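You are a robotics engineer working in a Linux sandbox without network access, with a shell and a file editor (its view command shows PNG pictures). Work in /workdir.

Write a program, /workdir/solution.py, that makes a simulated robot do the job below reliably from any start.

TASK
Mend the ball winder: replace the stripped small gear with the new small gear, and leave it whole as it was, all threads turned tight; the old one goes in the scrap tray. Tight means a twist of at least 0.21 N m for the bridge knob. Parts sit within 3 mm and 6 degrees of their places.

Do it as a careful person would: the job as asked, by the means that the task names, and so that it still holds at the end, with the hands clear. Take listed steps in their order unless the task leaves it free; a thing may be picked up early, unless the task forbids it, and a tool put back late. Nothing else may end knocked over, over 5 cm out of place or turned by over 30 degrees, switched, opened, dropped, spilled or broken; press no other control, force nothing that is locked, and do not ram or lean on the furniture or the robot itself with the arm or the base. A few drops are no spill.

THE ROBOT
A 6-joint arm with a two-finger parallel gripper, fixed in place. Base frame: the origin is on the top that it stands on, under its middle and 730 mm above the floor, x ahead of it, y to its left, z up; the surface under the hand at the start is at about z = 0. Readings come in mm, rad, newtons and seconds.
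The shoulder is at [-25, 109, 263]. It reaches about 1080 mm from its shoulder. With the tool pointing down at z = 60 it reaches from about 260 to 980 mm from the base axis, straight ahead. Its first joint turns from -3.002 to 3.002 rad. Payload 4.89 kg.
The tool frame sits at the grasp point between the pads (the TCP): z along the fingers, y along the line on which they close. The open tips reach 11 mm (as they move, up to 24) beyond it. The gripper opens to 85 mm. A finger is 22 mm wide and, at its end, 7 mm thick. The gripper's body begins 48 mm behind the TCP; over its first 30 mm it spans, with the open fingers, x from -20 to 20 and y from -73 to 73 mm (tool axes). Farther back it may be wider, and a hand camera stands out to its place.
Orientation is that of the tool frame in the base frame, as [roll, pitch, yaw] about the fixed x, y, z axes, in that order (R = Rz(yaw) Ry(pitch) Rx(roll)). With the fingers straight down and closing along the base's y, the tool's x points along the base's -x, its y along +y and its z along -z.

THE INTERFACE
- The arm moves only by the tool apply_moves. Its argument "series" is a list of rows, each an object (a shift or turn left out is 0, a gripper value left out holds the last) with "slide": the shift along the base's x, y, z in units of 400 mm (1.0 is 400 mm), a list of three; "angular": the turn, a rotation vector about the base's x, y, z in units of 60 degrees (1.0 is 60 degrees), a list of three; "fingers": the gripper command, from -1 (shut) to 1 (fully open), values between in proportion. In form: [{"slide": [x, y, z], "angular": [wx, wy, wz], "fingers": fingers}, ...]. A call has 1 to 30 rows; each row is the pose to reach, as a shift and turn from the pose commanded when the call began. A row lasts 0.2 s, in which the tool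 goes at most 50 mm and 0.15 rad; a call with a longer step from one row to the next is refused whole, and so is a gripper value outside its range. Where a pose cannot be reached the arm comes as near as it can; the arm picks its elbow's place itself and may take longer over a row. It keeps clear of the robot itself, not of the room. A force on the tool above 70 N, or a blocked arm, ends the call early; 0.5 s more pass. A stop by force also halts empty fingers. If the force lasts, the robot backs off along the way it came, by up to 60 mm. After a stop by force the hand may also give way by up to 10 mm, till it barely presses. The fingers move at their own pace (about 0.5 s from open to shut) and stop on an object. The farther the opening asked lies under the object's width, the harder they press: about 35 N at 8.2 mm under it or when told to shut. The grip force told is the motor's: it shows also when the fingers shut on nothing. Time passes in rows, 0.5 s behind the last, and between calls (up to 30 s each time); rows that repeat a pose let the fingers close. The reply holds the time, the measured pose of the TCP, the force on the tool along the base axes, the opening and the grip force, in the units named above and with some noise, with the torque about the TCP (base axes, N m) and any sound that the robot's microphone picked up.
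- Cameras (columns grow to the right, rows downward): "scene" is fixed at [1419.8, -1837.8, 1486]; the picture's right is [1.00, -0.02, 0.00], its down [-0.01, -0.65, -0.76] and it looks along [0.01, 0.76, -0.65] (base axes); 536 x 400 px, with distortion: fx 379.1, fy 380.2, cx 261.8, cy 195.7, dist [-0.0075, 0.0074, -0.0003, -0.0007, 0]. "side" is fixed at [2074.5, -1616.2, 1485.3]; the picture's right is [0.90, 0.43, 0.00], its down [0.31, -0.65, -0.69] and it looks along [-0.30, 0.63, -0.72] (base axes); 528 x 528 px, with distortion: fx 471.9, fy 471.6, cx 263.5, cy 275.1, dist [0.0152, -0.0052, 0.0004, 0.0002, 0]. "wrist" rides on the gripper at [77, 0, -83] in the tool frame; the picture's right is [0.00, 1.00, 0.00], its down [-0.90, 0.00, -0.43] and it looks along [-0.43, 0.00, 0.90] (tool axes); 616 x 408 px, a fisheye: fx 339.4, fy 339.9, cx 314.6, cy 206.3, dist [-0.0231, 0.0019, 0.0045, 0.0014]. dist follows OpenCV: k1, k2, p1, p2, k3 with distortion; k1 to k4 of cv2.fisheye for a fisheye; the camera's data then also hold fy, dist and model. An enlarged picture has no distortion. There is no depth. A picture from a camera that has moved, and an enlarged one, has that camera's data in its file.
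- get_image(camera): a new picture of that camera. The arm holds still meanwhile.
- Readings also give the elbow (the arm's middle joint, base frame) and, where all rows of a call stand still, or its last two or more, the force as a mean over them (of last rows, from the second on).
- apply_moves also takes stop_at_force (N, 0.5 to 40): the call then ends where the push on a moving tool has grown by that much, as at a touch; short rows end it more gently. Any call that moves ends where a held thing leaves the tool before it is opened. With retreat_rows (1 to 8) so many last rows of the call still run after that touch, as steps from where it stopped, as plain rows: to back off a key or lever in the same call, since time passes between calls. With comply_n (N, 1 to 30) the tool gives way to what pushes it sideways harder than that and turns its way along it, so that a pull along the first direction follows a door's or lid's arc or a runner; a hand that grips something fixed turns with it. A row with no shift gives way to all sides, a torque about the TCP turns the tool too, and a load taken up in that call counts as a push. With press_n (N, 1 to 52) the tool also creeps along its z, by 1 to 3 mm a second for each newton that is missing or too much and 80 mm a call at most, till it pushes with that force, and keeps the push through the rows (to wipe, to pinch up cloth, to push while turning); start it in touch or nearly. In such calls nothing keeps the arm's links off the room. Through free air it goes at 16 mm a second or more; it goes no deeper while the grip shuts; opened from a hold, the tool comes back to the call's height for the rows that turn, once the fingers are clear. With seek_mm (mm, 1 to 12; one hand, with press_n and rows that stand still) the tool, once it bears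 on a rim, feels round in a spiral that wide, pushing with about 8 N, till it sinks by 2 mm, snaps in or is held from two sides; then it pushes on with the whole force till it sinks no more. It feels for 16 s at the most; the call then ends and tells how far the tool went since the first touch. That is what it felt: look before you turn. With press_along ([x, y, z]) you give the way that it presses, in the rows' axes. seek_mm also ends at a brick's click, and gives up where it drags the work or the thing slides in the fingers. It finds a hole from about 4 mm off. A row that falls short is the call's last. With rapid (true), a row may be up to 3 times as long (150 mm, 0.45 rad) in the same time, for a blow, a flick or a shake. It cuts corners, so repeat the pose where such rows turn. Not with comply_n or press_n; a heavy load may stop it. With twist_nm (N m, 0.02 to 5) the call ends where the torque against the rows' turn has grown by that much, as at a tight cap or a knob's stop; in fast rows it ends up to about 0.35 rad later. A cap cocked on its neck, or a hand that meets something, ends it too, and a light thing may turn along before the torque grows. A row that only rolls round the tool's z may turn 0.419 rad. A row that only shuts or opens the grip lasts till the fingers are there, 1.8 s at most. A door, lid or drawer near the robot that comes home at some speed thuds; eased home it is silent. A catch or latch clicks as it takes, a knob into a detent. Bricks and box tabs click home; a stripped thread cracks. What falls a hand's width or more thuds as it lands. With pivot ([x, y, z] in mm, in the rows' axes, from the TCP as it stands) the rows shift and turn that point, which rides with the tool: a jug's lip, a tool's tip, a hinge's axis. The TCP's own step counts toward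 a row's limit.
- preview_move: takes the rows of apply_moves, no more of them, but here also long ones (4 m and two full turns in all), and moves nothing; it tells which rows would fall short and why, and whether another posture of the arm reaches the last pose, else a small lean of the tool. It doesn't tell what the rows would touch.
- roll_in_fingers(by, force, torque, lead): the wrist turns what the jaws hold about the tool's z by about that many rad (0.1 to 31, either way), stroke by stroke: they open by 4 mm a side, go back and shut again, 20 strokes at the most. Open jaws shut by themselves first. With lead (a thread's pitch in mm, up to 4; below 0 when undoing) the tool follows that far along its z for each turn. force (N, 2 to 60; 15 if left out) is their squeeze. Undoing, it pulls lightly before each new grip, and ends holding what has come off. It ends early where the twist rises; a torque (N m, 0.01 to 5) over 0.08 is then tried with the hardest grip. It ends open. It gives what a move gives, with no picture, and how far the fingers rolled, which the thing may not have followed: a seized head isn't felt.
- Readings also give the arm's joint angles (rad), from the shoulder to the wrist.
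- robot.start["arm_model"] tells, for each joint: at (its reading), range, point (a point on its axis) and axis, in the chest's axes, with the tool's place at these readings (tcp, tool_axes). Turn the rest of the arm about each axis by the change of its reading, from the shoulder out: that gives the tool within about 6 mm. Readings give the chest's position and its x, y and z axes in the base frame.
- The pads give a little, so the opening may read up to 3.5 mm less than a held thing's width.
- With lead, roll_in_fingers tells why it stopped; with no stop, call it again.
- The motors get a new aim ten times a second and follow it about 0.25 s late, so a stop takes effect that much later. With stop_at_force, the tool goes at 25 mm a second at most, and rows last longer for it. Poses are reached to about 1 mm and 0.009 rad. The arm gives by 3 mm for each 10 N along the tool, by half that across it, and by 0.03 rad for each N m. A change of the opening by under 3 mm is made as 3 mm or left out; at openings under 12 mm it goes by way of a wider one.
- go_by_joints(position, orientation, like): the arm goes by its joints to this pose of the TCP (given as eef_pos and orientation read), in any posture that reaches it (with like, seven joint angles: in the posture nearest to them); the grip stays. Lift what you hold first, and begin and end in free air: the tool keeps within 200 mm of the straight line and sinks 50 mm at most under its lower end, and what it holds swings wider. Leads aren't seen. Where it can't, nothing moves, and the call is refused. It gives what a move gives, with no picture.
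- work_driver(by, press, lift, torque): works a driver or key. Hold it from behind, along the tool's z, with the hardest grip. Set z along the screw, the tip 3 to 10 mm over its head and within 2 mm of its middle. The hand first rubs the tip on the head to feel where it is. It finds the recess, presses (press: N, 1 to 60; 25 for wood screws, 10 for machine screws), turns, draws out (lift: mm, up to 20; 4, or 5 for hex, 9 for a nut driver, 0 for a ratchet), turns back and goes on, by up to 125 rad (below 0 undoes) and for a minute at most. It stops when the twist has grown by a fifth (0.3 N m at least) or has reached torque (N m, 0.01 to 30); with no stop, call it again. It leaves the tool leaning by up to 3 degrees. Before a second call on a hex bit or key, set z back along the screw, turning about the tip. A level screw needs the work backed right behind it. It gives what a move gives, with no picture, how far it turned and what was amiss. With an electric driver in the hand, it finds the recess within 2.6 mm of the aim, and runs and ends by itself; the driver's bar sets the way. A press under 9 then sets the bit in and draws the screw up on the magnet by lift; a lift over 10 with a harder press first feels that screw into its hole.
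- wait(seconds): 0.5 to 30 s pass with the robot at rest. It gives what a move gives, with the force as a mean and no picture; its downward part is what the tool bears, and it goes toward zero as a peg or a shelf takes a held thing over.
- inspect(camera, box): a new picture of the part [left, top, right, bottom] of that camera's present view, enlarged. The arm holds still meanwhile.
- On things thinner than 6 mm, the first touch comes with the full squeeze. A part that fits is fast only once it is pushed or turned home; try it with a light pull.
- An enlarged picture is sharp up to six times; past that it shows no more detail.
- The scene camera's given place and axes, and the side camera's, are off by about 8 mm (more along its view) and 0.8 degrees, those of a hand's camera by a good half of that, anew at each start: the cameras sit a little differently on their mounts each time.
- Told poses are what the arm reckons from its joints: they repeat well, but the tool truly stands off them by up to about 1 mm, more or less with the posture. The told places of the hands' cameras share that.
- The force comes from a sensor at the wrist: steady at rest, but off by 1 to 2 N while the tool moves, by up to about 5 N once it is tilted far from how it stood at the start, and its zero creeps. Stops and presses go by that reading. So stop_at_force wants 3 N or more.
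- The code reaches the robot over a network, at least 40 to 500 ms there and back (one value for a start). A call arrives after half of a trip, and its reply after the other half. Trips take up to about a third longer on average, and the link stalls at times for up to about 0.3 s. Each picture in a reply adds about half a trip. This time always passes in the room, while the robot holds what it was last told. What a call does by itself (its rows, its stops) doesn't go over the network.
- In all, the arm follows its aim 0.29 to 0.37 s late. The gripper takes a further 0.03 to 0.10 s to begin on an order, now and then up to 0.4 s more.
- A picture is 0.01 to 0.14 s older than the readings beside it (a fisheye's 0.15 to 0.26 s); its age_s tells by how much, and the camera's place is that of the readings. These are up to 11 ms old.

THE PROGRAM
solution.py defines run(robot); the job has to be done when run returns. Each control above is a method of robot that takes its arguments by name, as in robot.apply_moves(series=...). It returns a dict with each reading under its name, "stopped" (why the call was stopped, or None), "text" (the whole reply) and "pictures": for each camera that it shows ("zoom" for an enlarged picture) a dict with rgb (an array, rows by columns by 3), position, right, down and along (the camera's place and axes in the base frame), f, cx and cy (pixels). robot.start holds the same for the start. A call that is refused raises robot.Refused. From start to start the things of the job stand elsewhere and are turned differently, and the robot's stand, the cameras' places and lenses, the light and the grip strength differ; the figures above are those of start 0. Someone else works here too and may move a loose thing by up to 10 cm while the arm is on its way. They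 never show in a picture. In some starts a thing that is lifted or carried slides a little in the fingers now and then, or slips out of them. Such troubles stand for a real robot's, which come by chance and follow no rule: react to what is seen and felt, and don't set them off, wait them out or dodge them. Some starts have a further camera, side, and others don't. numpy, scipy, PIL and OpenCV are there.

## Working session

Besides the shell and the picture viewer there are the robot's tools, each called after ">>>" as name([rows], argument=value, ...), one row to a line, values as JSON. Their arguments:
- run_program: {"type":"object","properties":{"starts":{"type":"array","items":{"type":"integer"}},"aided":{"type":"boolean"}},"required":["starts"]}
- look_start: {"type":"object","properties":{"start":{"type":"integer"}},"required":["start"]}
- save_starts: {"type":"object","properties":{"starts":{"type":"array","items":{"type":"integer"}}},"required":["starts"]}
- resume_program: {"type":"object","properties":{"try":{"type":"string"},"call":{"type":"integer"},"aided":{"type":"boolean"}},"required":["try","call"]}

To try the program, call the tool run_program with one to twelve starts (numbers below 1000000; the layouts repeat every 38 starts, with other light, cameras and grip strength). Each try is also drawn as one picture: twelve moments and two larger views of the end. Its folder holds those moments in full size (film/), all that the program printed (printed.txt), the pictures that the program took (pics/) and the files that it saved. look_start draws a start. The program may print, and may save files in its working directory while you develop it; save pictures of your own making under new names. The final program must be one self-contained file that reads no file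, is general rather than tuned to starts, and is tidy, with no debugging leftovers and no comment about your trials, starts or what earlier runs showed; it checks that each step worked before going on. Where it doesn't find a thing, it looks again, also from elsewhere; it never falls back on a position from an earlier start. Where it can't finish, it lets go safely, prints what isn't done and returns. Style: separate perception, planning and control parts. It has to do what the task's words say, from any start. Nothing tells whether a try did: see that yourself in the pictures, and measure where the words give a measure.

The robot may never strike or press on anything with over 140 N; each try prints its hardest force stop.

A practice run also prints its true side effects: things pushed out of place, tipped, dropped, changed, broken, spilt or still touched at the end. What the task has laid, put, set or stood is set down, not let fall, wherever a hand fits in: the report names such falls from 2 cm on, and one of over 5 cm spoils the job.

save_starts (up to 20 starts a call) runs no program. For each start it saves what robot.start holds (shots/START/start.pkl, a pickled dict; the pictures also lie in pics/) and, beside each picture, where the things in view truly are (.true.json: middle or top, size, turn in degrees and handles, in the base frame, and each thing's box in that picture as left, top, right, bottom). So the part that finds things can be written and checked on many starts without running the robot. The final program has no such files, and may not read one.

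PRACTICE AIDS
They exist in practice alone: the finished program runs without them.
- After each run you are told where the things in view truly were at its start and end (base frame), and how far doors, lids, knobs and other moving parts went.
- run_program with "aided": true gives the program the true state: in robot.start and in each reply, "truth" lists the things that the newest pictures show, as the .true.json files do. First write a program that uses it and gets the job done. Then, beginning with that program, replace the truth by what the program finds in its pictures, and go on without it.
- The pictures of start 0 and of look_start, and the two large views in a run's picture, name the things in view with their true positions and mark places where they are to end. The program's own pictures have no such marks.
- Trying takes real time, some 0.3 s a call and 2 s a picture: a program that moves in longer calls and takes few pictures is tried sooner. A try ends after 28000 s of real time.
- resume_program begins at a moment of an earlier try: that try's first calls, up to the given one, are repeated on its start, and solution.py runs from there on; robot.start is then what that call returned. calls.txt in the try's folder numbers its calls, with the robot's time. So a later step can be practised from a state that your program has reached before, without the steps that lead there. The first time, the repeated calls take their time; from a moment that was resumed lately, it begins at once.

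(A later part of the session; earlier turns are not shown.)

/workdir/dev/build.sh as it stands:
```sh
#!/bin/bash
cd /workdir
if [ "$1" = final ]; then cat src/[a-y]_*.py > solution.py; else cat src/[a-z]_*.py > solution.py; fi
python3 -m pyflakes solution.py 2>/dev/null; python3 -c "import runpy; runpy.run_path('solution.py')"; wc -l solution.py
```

```bash
cd /workdir && cat src/d_z_search.py src/z_debug.py dev/droptest.py dev/lib.py dev/ed.py
```

```text
class Clues:
    """What the colours in some pictures say for and against a thing being somewhere."""

    def __init__(self, views, thing, others):
        self.views, self.thing, self.charts = views, thing, []
        for view in views:
            owners = view.owners(others)
            matching = np.dstack([view.shows(colour) for colour in thing.colours])
            chart = np.where(matching, 1.4 * self.novelty(view, owners)[..., None] - 0.4, -1)
            chart[owners == 1] = chart[[0, -1]] = chart[:, [0, -1]] = 0
            self.charts.append(cv2.GaussianBlur(np.float32(chart), (0, 0), 1.0).reshape(chart.shape))

    @staticmethod
    def novelty(view, owners):
        """Per pixel, from 0 to 1: how much it differs from the usual colour of the known piece that it should show."""
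        usual = np.zeros((owners.max() + 1, 3))
        for number in np.unique(owners):
            usual[number] = np.median(view.colours[owners == number], axis=0)
        oddness = (((view.colours - usual[owners]) / (0.14, 0.1, 0.9)) ** 2).sum(axis=2)
        return np.where(owners > 0, 1 - np.exp(-oddness ** 2), 1)

    def hints(self, points):
        """How much each point looks like the middle of a patch of the thing's colour and size."""
        total = 0.0
        for view, chart in zip(self.views, self.charts):
            width = self.thing.shape.size * view.focal[0] / view.camera[2, 3]
            core, round_it = (cv2.blur(np.maximum(chart[..., 0], 0), (int(k * width) + 1,) * 2) for k in (0.7, 2))
            pixels = view.project(points)
            total = total + pick(core - round_it, pixels) * view.contains(pixels)
        return total

    def rate(self, poses):
        """For many poses, the evidence within the thing's silhouettes less that just outside them."""
        shape, total = self.thing.shape, 0.0
        middles, _, pieces = shape.patches
        for view, chart in zip(self.views, self.charts):
            ways = unit(apply(inverse(poses), origin(view.camera)) - shape.middle)
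            nearness = np.exp(80 * (np.float32(ways @ DIRECTIONS.T) - 1))
            areas, round_it = (nearness @ table / nearness.sum(axis=1, keepdims=True) for table in shape.exposure)
            inside, outside = (pick(chart, view.project(apply(poses, points)), pieces) for points in (middles, shape.halo))
            total += (areas * inside).sum(axis=1) / shape.size ** 2
            total -= 0.7 * np.average(np.maximum(outside, 0), axis=1, weights=round_it)
        return total / len(self.views)


def distinct(features, count, spacing):
    """The indices of the first rows that lie so far apart."""
    chosen, free = [], np.ones(len(features), bool)
    while free.any() and len(chosen) < count:
        chosen.append(free.argmax())
        free &= np.linalg.norm(features - features[chosen[-1]], axis=1) > spacing
    return np.array(chosen, int)


def climb(rate, thing, poses, freedom, count, axes=LEVEL, settle=lambda poses: poses):
    """Improve many poses by random steps, dropping the worst on the way, till `count` differing ones are left."""
    middle, size = thing.shape.middle, thing.shape.size
    landmarks = middle + size * np.array([(0, 0, 0.5), (0, 0, -0.5), (0, 0.5 * (thing.period > 30), 0)])
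    spread = np.array(freedom) * np.repeat([size, np.pi / 180], 3)
    for scale, room in zip(np.geomspace(1, 0.1, 18), np.geomspace(200, count, 18)):
        steps = RANDOM.normal(size=(len(poses), 2 + 300 // len(poses), 6)) * scale * spread
        steps[:, 0] = 0
        pivots = np.tile(axes, (len(poses), 1, 1, 1))
        pivots[:, 0, :3, 3] = apply(poses, middle)
        trials = settle((pivots @ nudge(steps) @ inverse(pivots) @ poses[:, None]).reshape(-1, 4, 4))
        rates = rate(trials).reshape(len(poses), -1)
        ranked = (np.arange(len(poses)) * rates.shape[1] + rates.argmax(axis=1))[np.argsort(-rates.max(axis=1))]
        features = apply(trials[ranked], landmarks).reshape(len(ranked), -1)
        poses = trials[ranked[distinct(features, round(room), 0.3 * size)]]
    return poses


def candidates(clues, scene):
    """Poses on or beside the mat, upright and toppled, at which a thing would best explain its colour."""
    thing, shape = clues.thing, clues.thing.shape
    ground = scene.relief(without=list(scene.poses))
    relief = scene.relief(without=[thing, BACKDROP]) if isinstance(thing, Part) else ground
    area = cv2.dilate(scene.mat, np.ones((31, 31))) >= scene.mat.max()
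    places = GRID[::2, ::2][area[::2, ::2]]
    centre = shape.patches[0].mean(axis=0)
    places = np.vstack([np.c_[places, under(chart, places) + centre[2]] for chart in (ground, relief)])
    hints = clues.hints(places)
    places = places[np.argsort(-hints)[:np.sum(hints > max(0.4 * hints.max(), 0.05))]]
    places = places[distinct(places, 8, shape.size)]

    def settle(poses):
        points = apply(poses, shape.hull)
        sunk = (under(ground, points) - points[..., 2]).max(axis=1)
        afloat = (points[..., 2] - under(relief, points)).min(axis=1)
        poses[:, 2, 3] += np.maximum(sunk, 0) - np.maximum(afloat, 0)
        return poses

    def rate(poses):
        return clues.rate(poses) - ~under(area, apply(poses, centre))

    def best(turns, freedom, count):
        poses = np.array([shift(*place) @ spin @ shift(*-centre) for place in places for spin in turns])
        return list(climb(rate, thing, poses, freedom, count, settle=settle)) if len(places) else []

    upright = best([turn("z", yaw) for yaw in range(0, int(thing.period) + 1, 15)], (0.15, 0.15, 0.05, 0, 0, 8), 3)
    tumbles = [twist(rotvec) for rotvec in Rotation.random(40 + int(thing.period / 3), RANDOM).as_rotvec()]
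    return upright + (best(tumbles, (0.15, 0.15, 0.1, 20, 20, 20), 6) if isinstance(thing, Part) else [])


def likeness(views, thing, pose, others):
    """Up to 1 if enough of a thing's surface is in view, and most of that has the right colour."""
    middles, normals, pieces = thing.shape.patches
    sums = []
    for view in filter(lambda view: view.fisheye, views):
        areas = np.maximum((unit(apply(inverse(pose), origin(view.camera)) - middles) * normals).sum(axis=1), 0)
        shown = areas * view.visible(apply(pose, middles + unit(normals)), [(thing.shape, pose), *others])
        matching = np.dstack([view.shows(colour) for colour in thing.colours])
        sums.append((shown @ pick(matching, view.project(apply(pose, middles)), pieces), shown.sum(), areas.sum()))
    right, shown, whole = np.transpose(sums)
    return min(right.sum() / max(shown.sum(), 1) / 0.6, 1) * min((shown / whole).max() / 0.2, 1)


def refit(views, solids, guess, freedom, others, pivot=None, starts=(LEVEL,)):
    """Fit near a guess, and also farther afield in case the thing has moved."""
    near = fit_edges(views, solids, guess, np.minimum(freedom, 1.0), (1.5, 1.0), others, pivot)
    if near.support > CERTAIN:
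        return near
    far = best_of(fit_edges(views, solids, guess @ start, freedom, (7, 3.5, 1.5, 1.0), others, pivot) for start in starts)
    return far if far.support > near.support + 0.04 else near


def judged(fit, views, thing, others):
    """A fit whose support also counts the colours."""
    return replace(fit, support=fit.support * likeness(views, thing, fit.pose, others))


def sight(views, scene, thing, guess):
    """Fit a thing that stands or lies about where it is guessed to."""
    members = scene.members(thing)
    solids, others = [(member.shape, place) for member, place in members.items()], scene.solids(without=members)
    starts = [turn("z", third * thing.period / 3) for third in (0, 1, -1)] if 0 < thing.period < 30 else [LEVEL]
    if lean(guess) < UPRIGHT:
        freedom = (8, 8, 0.5, 3 * (thing is CRANK), 0, min(thing.period, 6))
        fit = refit(views, solids, levelled(guess), freedom, others, starts=starts)
    else:
        fit = refit(views, solids, guess, (8, 8, 2, 10, 10, 10), others, shift(*apply(guess, thing.shape.middle)), starts)
    return fit if thing is WINDER else judged(fit, views, thing, others)


def sight_on_post(views, scene, part, height=0.0):
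    """Fit a part that is taken to be on its post, at about that height above its home."""
    freedom, others = (0.7, 0.7, 5, 0, 0, min(part.period, 6)), scene.solids([part])
    fit = refit(views, [(part.shape, LEVEL)], raised(scene.home(part), height), freedom, others)
    return judged(fit, views, part, others)


def sight_in_hand(views, scene, part, held):
    """Fit a part between the fingers, where it may have slid and turned; poses are in the tool frame."""
    tool = views[0].tool

    def fit_from(guess):
        freedom = (5, 0.7, 5, 0.5, 8, min(part.period, 4))
        return judged(refit(views, [(part.shape, LEVEL)], guess, freedom, (), tool @ shift(z=15)), views, part, ())

    fit = fit_from(tool @ held)
    if fit.support < LIKELY:
        swings = [tool @ shift(z=15 + slide) @ turn("y", swing) @ shift(z=-15) @ held
                  for slide in (-10, 0, 10, 20) for swing in range(-75, 76, 15)]
        clues = Clues(views[-1:], part, scene.solids())
        rival = best_of(map(fit_from, climb(clues.rate, part, np.array(swings), (0.15, 0, 0.15, 1, 12, 4), 6, tool)))
        fit = rival if rival.support > fit.support + 0.08 else fit
    return replace(fit, pose=inverse(tool) @ fit.pose)


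def sight_closely(fit, views, thing, others):
    """A fit with the support that it has in the enlarged pictures, each of which may be a little off by itself."""
    supports = [fit_edges([view], [(thing.shape, LEVEL)], fit.pose, (1, 1, 1, 0, 0, 0), (1.5, 1.0), others).support
                for view in views if not view.fisheye]
    return judged(replace(fit, support=np.mean(supports)), views, thing, others) if supports else fit


def search(views, scene, thing):
    """Fits of a thing anywhere in some pictures, the best first."""
    others = scene.solids([thing])
    clues = Clues([view for view in views if view.fisheye], thing, others)
    reverse = thing.shape.reversed("z" if thing.period == 360 else "x")
    guesses = [pose @ twin for pose in candidates(clues, scene) for twin in (LEVEL, reverse)]
    if thing in (PLATTER, BRIDGE):   # alike on both faces
        guesses = [pose @ thing.shape.reversed("x") if lean(pose) > 90 else pose for pose in guesses]
    fits = [sight(views, scene, thing, pose) for pose in guesses if isinstance(thing, Part) or lean(pose) < UPRIGHT]
    if isinstance(thing, Part):
        fits += [sight_on_post(views, scene, thing, height) for height in (0, 5, 10)]
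        taken = [part.middle(pose) for part, pose in scene.poses.items() if isinstance(part, Part) and part is not thing]
        fits = [fit for fit in fits if np.linalg.norm(taken - thing.middle(fit.pose), axis=1).min() > 12]

    def merit(fit):
        return fit.support + 0.3 * clues.rate(fit.pose[None])[0] + 0.05 * (lean(fit.pose) < UPRIGHT)

    return sorted((sight_closely(fit, views, thing, others) for fit in fits), key=merit, reverse=True)


def stands(fit, views, scene, thing):
    """Whether a fit is good, with no clearly better one elsewhere in the pictures."""
    if not SURE < fit.support < CERTAIN or thing is WINDER:
        return fit.support > SURE
    return not any(rival.support > fit.support + 0.15 and not alike(rival.pose, fit.pose, 5, 360)
                   for rival in search(views, scene, thing)[:1])


def calibrate(views, guess):
    """Fit the whole winder and the camera's mount together, best to pictures from several sides."""
    for view in views:
        view.mount = LEVEL
    solids = [(WINDER.shape, LEVEL)] + [(part.shape, part.home) for part in COVERING]
    return fit_edges(views, solids, guess, (10, 10, 0.5, 0, 0, 3), (12, 8, 5, 3, 1.5, 1.5),
                     mount_freedom=(5, 5, 5, 0.7, 0.7, 0.7))


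def search_winder(view):
    guesses = candidates(Clues([view], WINDER, []), Scene())
    return best_of(calibrate([view], pose @ twin) for pose in guesses for twin in (LEVEL, WINDER.shape.reversed("z")))


# ---------------- development only ----------------
import pickle, time, traceback
np.set_printoptions(precision=1, suppress=True, linewidth=220)
NAMES = {CAP: 'end cap', CONE: 'winding cone', PLATTER: 'platter', CRANK: 'winder crank', LEFT_KNOB: 'bridge knob', RIGHT_KNOB: 'bridge knob',
         BRIDGE: 'gear bridge', OLD_GEAR: 'stripped small gear', NEW_GEAR: 'new small gear', TRAY: 'winder scrap', WINDER: 'ball winder base'}
CENTRES = {CAP: (0, 0, 8), CONE: (0, 0, 42), PLATTER: (0, 0, 5), CRANK: (0, -22.5, 24.5), LEFT_KNOB: (0, 0, 9), RIGHT_KNOB: (0, 0, 9), BRIDGE: (56, 0, 5),
           OLD_GEAR: (0, 0, 18), NEW_GEAR: (0, 0, 18), TRAY: (0, 0, 4), WINDER: (45, 0, 83.5)}
class D: truth = []; n = 0; calls = 0; m = None; log = None; last = ''; clock = 0; quiet = 0
def log(*a):
    if not D.quiet: print(f'[{D.calls} {D.clock:.0f}s]', *a, file=D.log, flush=True)
def six(T): return np.r_[T[:3, 3], np.degrees(Rotation.from_matrix(T[:3, :3]).as_rotvec())]
def versus(thing, pose):
    c = apply(pose, CENTRES[thing])
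    L = [t for t in D.truth if t['name'] in (NAMES[thing], thing.name)]
    if not L: return f'at {c} lean {lean(pose):.1f} (no truth)'
    t = min(L, key=lambda t: np.linalg.norm(c - (t.get('centre') or t['top'])))
    return f"at {c} err {c - (t.get('centre') or t['top'])} yaw {heading(pose):.1f}/{t['yaw']} lean {lean(pose):.1f}/{t.get('tilt')}"
class Spy:
    def __init__(s, r): s.r = r; s.start = r.start; s.Refused = r.Refused
    def __getattr__(s, name):
        def f(**k):
            o = getattr(s.r, name)(**k); D.calls += 1; D.clock = o.get('clock', D.clock)
            if o.get('pictures'): D.truth = o.get('truth') or []
            if name in ('apply_moves', 'roll_in_fingers', 'wait'):
                opts = {a: b for a, b in k.items() if a != 'series'}
                log('    .', name[:5], len(k.get('series', ())), opts or '', 'p', np.array(o['eef_pos']), 'o', np.degrees(D.m.planner.arm.polar(tool_pose(o))[3:5]).round().astype(int), 'f', np.array(o.get('mean force') or o['ft_force']), 'tz', o['torque'][2], 'w', o['width'], o['gripper_force'], o.get('heard') or '', (o['stopped'] or '')[:90],
                    'REACH' if 'out of reach' in o['text'] else '')
            return o
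        return f
def wrap(owner, name, after=None, before=None, quiet=0):
    old = getattr(owner, name) if not isinstance(owner, dict) else owner[name]
    def new(*a, **k):
        if before: before(*a, **k)
        D.quiet += quiet
        try: r = old(*a, **k)
        finally: D.quiet -= quiet
        if after: after(r, *a, **k)
        return r
    owner.__setitem__(name, new) if isinstance(owner, dict) else setattr(owner, name, new)
def state():
    m = D.m
    return dict(poses={t.name: p for t, p in m.scene.poses.items()}, part=m.hold and m.hold.part.name, held=m.hold and m.hold.pose, mount=m.eyes.mount,
                fixtures=[p for _, p in m.scene.fixtures[:1]], mat=np.packbits(m.scene.mat))
def keep(v, *a):
    D.n += 1; D.last = f'v_{D.calls:04d}'
    pic = dict(jpg=cv2.imencode('.jpg', v.rgb, [1, 97, cv2.IMWRITE_JPEG_SAMPLING_FACTOR, cv2.IMWRITE_JPEG_SAMPLING_FACTOR_444])[1], told=v.told, focal=v.focal, centre=v.centre, fisheye=v.fisheye, tool=v.tool, opening=v.opening, truth=D.truth, **state())
    pic['mat'] = None if D.n != 20 else pic['mat']
    pickle.dump(pic, open(D.last + '.pk', 'wb'))
wrap(Eyes, 'look', keep); wrap(Eyes, 'zoom', keep)
G = globals()
wrap(G, 'sight', lambda r, views, scene, thing, guess: log('  sight', D.last, thing.name, f'{r.support:.2f}', 'moved', origin(r.pose) - origin(guess), versus(thing, r.pose)))
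wrap(G, 'sight_on_post', lambda r, views, scene, thing, h=0: log('  onpost', D.last, thing.name, f'{r.support:.2f}', six(inverse(scene.home(thing)) @ r.pose), versus(thing, r.pose)))
wrap(G, 'sight_in_hand', lambda r, views, scene, thing, held: log('  inhand', D.last, thing.name, f'{r.support:.2f}', 'slid', six(shift(z=-15) @ r.pose @ inverse(held) @ shift(z=15)), versus(thing, views[0].tool @ r.pose)))
wrap(G, 'search', lambda r, views, scene, thing: log('  SEARCH', D.last, len(views), thing.name, [round(float(f.support), 2) for f in r[:5]], versus(thing, r[0].pose) if r else ''), quiet=1)
wrap(G, 'search_winder', lambda r, view: log('  winder', f'{r.support:.2f}', versus(WINDER, r.pose)), quiet=1)
wrap(G, 'calibrate', lambda r, views, *a: log('  calibrate', len(views), f'{r.support:.2f}', six(r.mount), versus(WINDER, r.pose)))
for name in ('take', 'park', 'scrap', 'put_on', 'recover', 'find', 'unscrew', 'screw_on', 'slide_on', 'withdraw'):
    wrap(Mender, name, before=lambda m, *a, name=name: log(name.upper(), *[getattr(x, 'name', x) for x in a], m.hold.part.name if m.hold else ''))
wrap(Mender, 'examine', before=lambda m, thing, guess: log('EXAMINE', thing.name, versus(thing, guess)))
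wrap(Planner, 'parking', lambda r, p, hold: log('  spot', hold.part.name, origin(r), f'lean {lean(r):.0f} hand', np.degrees(p.arm.polar(hold.tool(r))[3:5])), quiet=1)
wrap(Planner, 'grasp', lambda r, p, part: log('  grasp', part.name, origin(r[0]), np.degrees(p.arm.polar(r[0])[3:5]), 'w', r[1].width, f'rest lean {lean(r[1].rest[0]):.0f}', 'usual' if r[1].is_usual else 'PINCH'))
_init = Trouble.__init__
def _trouble(s, *a): _init(s, *a); log('TROUBLE', *a, '<-', '/'.join(f.name for f in traceback.extract_stack()[-9:-1] if f.name != 'new'))
Trouble.__init__ = _trouble
wrap(Mender, '__init__', lambda r, m, robot: setattr(D, 'm', m))
_run = run
def run(robot):
    D.log = open('log.txt', 'w'); t = time.process_time()
    try: _run(Spy(robot))
    except SystemExit: pass
    log('cpu', time.process_time() - t)
exec(open('/workdir/dev/lib.py').read()); exec(open('/workdir/dev/layouts.py').read())
rng=np.random.default_rng(int(sys.argv[1]))
RESTS={CAP:[turn('x',87),turn('x',180),LEVEL],CONE:[turn('x',95)],PLATTER:[LEVEL],CRANK:[turn('y',87),turn('y',-87),turn('x',140),LEVEL],
       RIGHT_KNOB:[turn('x',40),turn('x',90),turn('x',180),LEVEL],BRIDGE:[LEVEL],NEW_GEAR:[turn('x',90),turn('x',127),turn('x',180),LEVEL]}
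stats={}
for n in rng.permutation(38)[:int(sys.argv[2])]:
    sc,pl=layout(n); W=sc.poses[WINDER]
    for p in (*COVERING,OLD_GEAR,NEW_GEAR):
        h=Hold.usual(p); keep=sc.poses.pop(p)
        spot=keep if p is NEW_GEAR else pl.place_in_tray(h) if p is OLD_GEAR else pl.parking(h)
        for k,rest in enumerate(RESTS.get(p,[])):
            for _ in range(200):
                # somewhere near the line from its home to its spot
                a,b=p.middle(sc.home(p)),p.middle(spot); xy=(a+rng.uniform(0,1)*(b-a))[:2]+rng.normal(size=2)*50
                pose=shift(*xy,0)@turn('z',rng.uniform(0,360) if p is not BRIDGE else 90+rng.normal()*15)@rest@shift(*-p.shape.middle)
                pts=apply(pose,p.shape.skin); g=under(sc.relief(),pts)
                if np.ptp(g)<0.1 and g.max()>5 and g.max()<60 and g.max()!=13: break
            else: continue
            pose=raised(pose,g.max()-pts[:,2].min()); first=pose; t0=time.time(); story=[]
            try:
                for step in range(4):
                    sc.put(p,pose); tool,h=pl.grasp(p)
                    view=pl.viewpoint(p.middle(pose),250); view=view if view is not None else pl.overviews([(45,0)])[0]
                    pl.route(view,standoff(tool),hand(h.opening).skin); del sc.poses[p]
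                    if h.is_usual: story.append('usual'); break
                    place=pl.parking(h); pl.route(raised(tool,15),h.tool(raised(place,18)),load_of(h))
                    story.append((az(pl,tool),az(pl,h.tool(place)),round(lean(place))))
                    pose=raised(levelled(place),9-place[2,3]) if lean(place)<STEADY else place
            except Trouble as e: story.append(str(e))
            sc.poses.pop(p,None)
            ok=story[-1]=='usual'; stats.setdefault((p.name,round(lean(first))),[]).append(len(story) if ok else 0)
            if not ok or len(story)>3 or sys.argv[3:]: print(n,p.name,round(lean(first)),apply(inverse(W),p.middle(first)).round(),'az',round(heading(first,'z')),'%.0fs'%(time.time()-t0),story,flush=True)
        sc.put(p,levelled(spot))
for k,v in stats.items(): print(k,v)
import glob,pickle,sys,time
_src=''.join(open(f).read() for f in sorted(glob.glob('/workdir/src/[a-y]_*.py')))
import os; _p='/tmp/_all.py'; open(_p+str(os.getpid()),'w').write(_src); os.replace(_p+str(os.getpid()),_p)
exec(compile(_src,'/tmp/_all.py','exec'))
np.set_printoptions(precision=2,suppress=True,linewidth=200)
THINGS={t.name:t for t in (WINDER,TRAY,*COVERING,OLD_GEAR,NEW_GEAR)}
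def load(f,mount=None):
    d=pickle.load(open(f,'rb'))
    if f.endswith('.pkl'):
        T=shift(*d['eef']); T[:3,:3]=d['R']; v=View(d,T,d['width'],np.eye(4) if mount is None else mount)
    else:
        c=d['told']; P=dict(rgb=cv2.imdecode(d['jpg'],1),position=c[:3,3],right=c[:3,0],down=c[:3,1],along=c[:3,2],f=d['focal'][0],fy=d['focal'][1],cx=d['centre'][0],cy=d['centre'][1],dist=d['fisheye'],model='fisheye' if d['fisheye'] else None)
        v=View(P,d['tool'],d['opening'],d['mount'] if mount is None else mount)
        sc=v.scene=Scene(); sc.poses={THINGS[n]:p for n,p in d['poses'].items()}; sc.fixtures=[(BACKDROP,p) for p in d['fixtures']]
        v.part=THINGS.get(d['part']); v.held=d['held']
        if WINDER in sc.poses: paint(sc.mat,cells(apply(sc.fixtures[0][1] if sc.fixtures else sc.poses[WINDER],[(x,y,0) for x in (-390,490) for y in (-210,120)])),1)
    v.truth=d.get('truth'); v.name=f; v.extra=d; return v
def six(T): return np.r_[T[:3,3],np.degrees(Rotation.from_matrix(T[:3,:3]).as_rotvec())]
def overlay(v,items,k=2,others=()):
    im=cv2.resize(v.rgb,None,fx=k,fy=k,interpolation=cv2.INTER_CUBIC)
    for i,(s,p) in enumerate(items):
        if all(pc.slack>=ROUGH for pc in s.pieces) and not s.marks: continue
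        pts,*_=edge_points(v,s,p,[*items[:i],*items[i+1:],*others])
        for q in v.project(apply(p,pts)): cv2.circle(im,tuple(np.int32(((q+.5)*k-.5)*16)),12,(0,255,255),-1,cv2.LINE_AA,4)
    return im
def save(ims,cols=2,out='/tmp/m.png'):
    h=max(i.shape[0] for i in ims); w=max(i.shape[1] for i in ims); rows=(len(ims)+cols-1)//cols
    M=np.zeros((h*rows,w*cols,3),np.uint8)
    for n,i in enumerate(ims): M[n//cols*h:n//cols*h+i.shape[0],n%cols*w:n%cols*w+i.shape[1]]=i
    cv2.imwrite(out,M[:,:,::-1])
def true(v,name): return [t for t in v.truth or [] if t['name']==name]
def label(im,t):
    im=np.ascontiguousarray(im); cv2.putText(im,t,(3,14),0,.5,(255,255,0),1); return im
def sub(f,a,b,n=1):
    f='/workdir/src/'+f; s=open(f).read(); assert s.count(a)>=1,(f,a); open(f,'w').write(s.replace(a,b,n))
def span(f,a,z,b):
    """replace from the start of a up to (not including) z"""
    f='/workdir/src/'+f; s=open(f).read(); i=s.index(a); j=s.index(z,i) if z else len(s); open(f,'w').write(s[:i]+b+s[j:])
```

```bash
cd /workdir && dev/build.sh && cat dev/lg.sh && ls runs | tail -5 && df -h /workdir | tail -1
```

```text
1857 solution.py
#!/bin/bash
# lg.sh run from to : compact log
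awk -v a=$2 -v b=$3 '{n=substr($1,2)+0} n>=a && n<=b' /workdir/runs/$1/log.txt | sed -e 's/; the commanded pos.*//; s/; the comm.*//; s/the force on the tool changed by as much as was asked/GUARD/; s/stop_at_force/sf/; s/  */ /g; s/ \. apply//' | cut -c1-${4:-175}
025_start3
025_start4
025_start6
025_start9
026_start4
/dev/vda        252G  2.5G   79G   4% /
```

>>> run_program(starts=[0,3], aided=true)

```text
start 0: the program ran to its end; ended at 1138 s after 596 calls; force stops 0; side effects: none; picture: runs/027_start0/film.png
truly, at the start (base frame, mm): wooden gear middle [265.0, 525.0, 58.0], turned 90.0 degrees; new small gear middle [453.0, 254.0, 27.0], turned -142.0 degrees; gear bridge middle [265.0, 486.0, 61.0], turned 90.0 degrees; platter middle [265.0, 430.0, 75.0], turned 90.0 degrees; winding cone middle [265.0, 430.0, 122.0], turned 90.0 degrees; bridge knob middle [265.0, 362.0, 75.0], turned 90.0 degrees; bridge knob middle [265.0, 610.0, 75.0], turned 90.0 degrees; winder crank middle [288.0, 525.0, 95.0], turned 90.0 degrees; end cap middle [265.0, 430.0, 174.0], turned 90.0 degrees; stripped small gear middle [265.0, 430.0, 52.0], turned 90.0 degrees; winder scrap top [370.0, 770.0, 13.0], turned 90.0 degrees; ball winder base middle [265.0, 475.0, 93.0], turned 90.0 degrees; ball winder kit board middle [310.0, 480.0, 5.0], turned 90.0 degrees; ball winder leaflet middle [7.0, 480.0, 213.0], turned 90.0 degrees
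truly, at the end (base frame, mm): wooden gear middle [264.0, 523.0, 58.0], turned 89.0 degrees; new small gear middle [263.0, 428.0, 52.0], turned -140.0 degrees; gear bridge middle [264.0, 483.0, 61.0], turned 89.0 degrees; platter middle [263.0, 428.0, 75.0], turned 89.0 degrees; winding cone middle [263.0, 428.0, 122.0], turned 90.0 degrees; bridge knob middle [262.0, 360.0, 75.0], turned 122.0 degrees; bridge knob middle [265.0, 608.0, 75.0], turned 129.0 degrees; winder crank middle [287.0, 523.0, 95.0], turned 89.0 degrees; end cap middle [263.0, 428.0, 174.0], turned 73.0 degrees; stripped small gear middle [371.0, 770.0, 31.0], turned 50.0 degrees; winder scrap top [371.0, 770.0, 13.0], turned 90.0 degrees; ball winder base middle [263.0, 473.0, 93.0], turned 89.0 degrees; ball winder kit board middle [311.0, 480.0, 5.0], turned 90.0 degrees; ball winder leaflet middle [7.0, 480.0, 213.0], turned 90.0 degrees; scrap tray middle [371.0, 770.0, 23.0], turned 90.0 degrees
The winder is mended.

start 3: the program ran to its end; ended at 1215 s after 593 calls; force stops 0; side effects: none; picture: runs/027_start3/film.png
truly, at the start (base frame, mm): wooden gear middle [265.0, 525.0, 58.0], turned 90.0 degrees; new small gear middle [301.0, 223.0, 27.0], turned 84.0 degrees; gear bridge middle [265.0, 486.0, 61.0], turned 90.0 degrees; platter middle [265.0, 430.0, 75.0], turned 90.0 degrees; winding cone middle [265.0, 430.0, 122.0], turned 90.0 degrees; bridge knob middle [265.0, 362.0, 75.0], turned 90.0 degrees; bridge knob middle [265.0, 610.0, 75.0], turned 90.0 degrees; winder crank middle [288.0, 525.0, 95.0], turned 90.0 degrees; end cap middle [265.0, 430.0, 174.0], turned 90.0 degrees; stripped small gear middle [265.0, 430.0, 52.0], turned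 90.0 degrees; winder scrap top [370.0, 770.0, 13.0], turned 90.0 degrees; ball winder leaflet middle [3.0, 480.0, 213.0], turned 90.0 degrees
truly, at the end (base frame, mm): wooden gear middle [264.0, 524.0, 58.0], turned 89.0 degrees; new small gear middle [264.0, 429.0, 52.0], turned 89.0 degrees; gear bridge middle [264.0, 485.0, 61.0], turned 89.0 degrees; platter middle [263.0, 429.0, 75.0], turned 90.0 degrees; winding cone middle [263.0, 429.0, 122.0], turned 90.0 degrees; bridge knob middle [262.0, 361.0, 75.0], turned 102.0 degrees; bridge knob middle [266.0, 609.0, 75.0], turned 125.0 degrees; winder crank middle [287.0, 524.0, 95.0], turned 89.0 degrees; end cap middle [263.0, 429.0, 174.0], turned 90.0 degrees; stripped small gear middle [370.0, 771.0, 31.0], turned 50.0 degrees; winder scrap top [371.0, 770.0, 13.0], turned 90.0 degrees; ball winder base middle [264.0, 474.0, 93.0], turned 89.0 degrees; ball winder kit board middle [311.0, 480.0, 5.0], turned 90.0 degrees; ball winder leaflet middle [3.0, 480.0, 213.0], turned 90.0 degrees; scrap tray middle [371.0, 770.0, 23.0], turned 90.0 degrees
The winder is mended.
```

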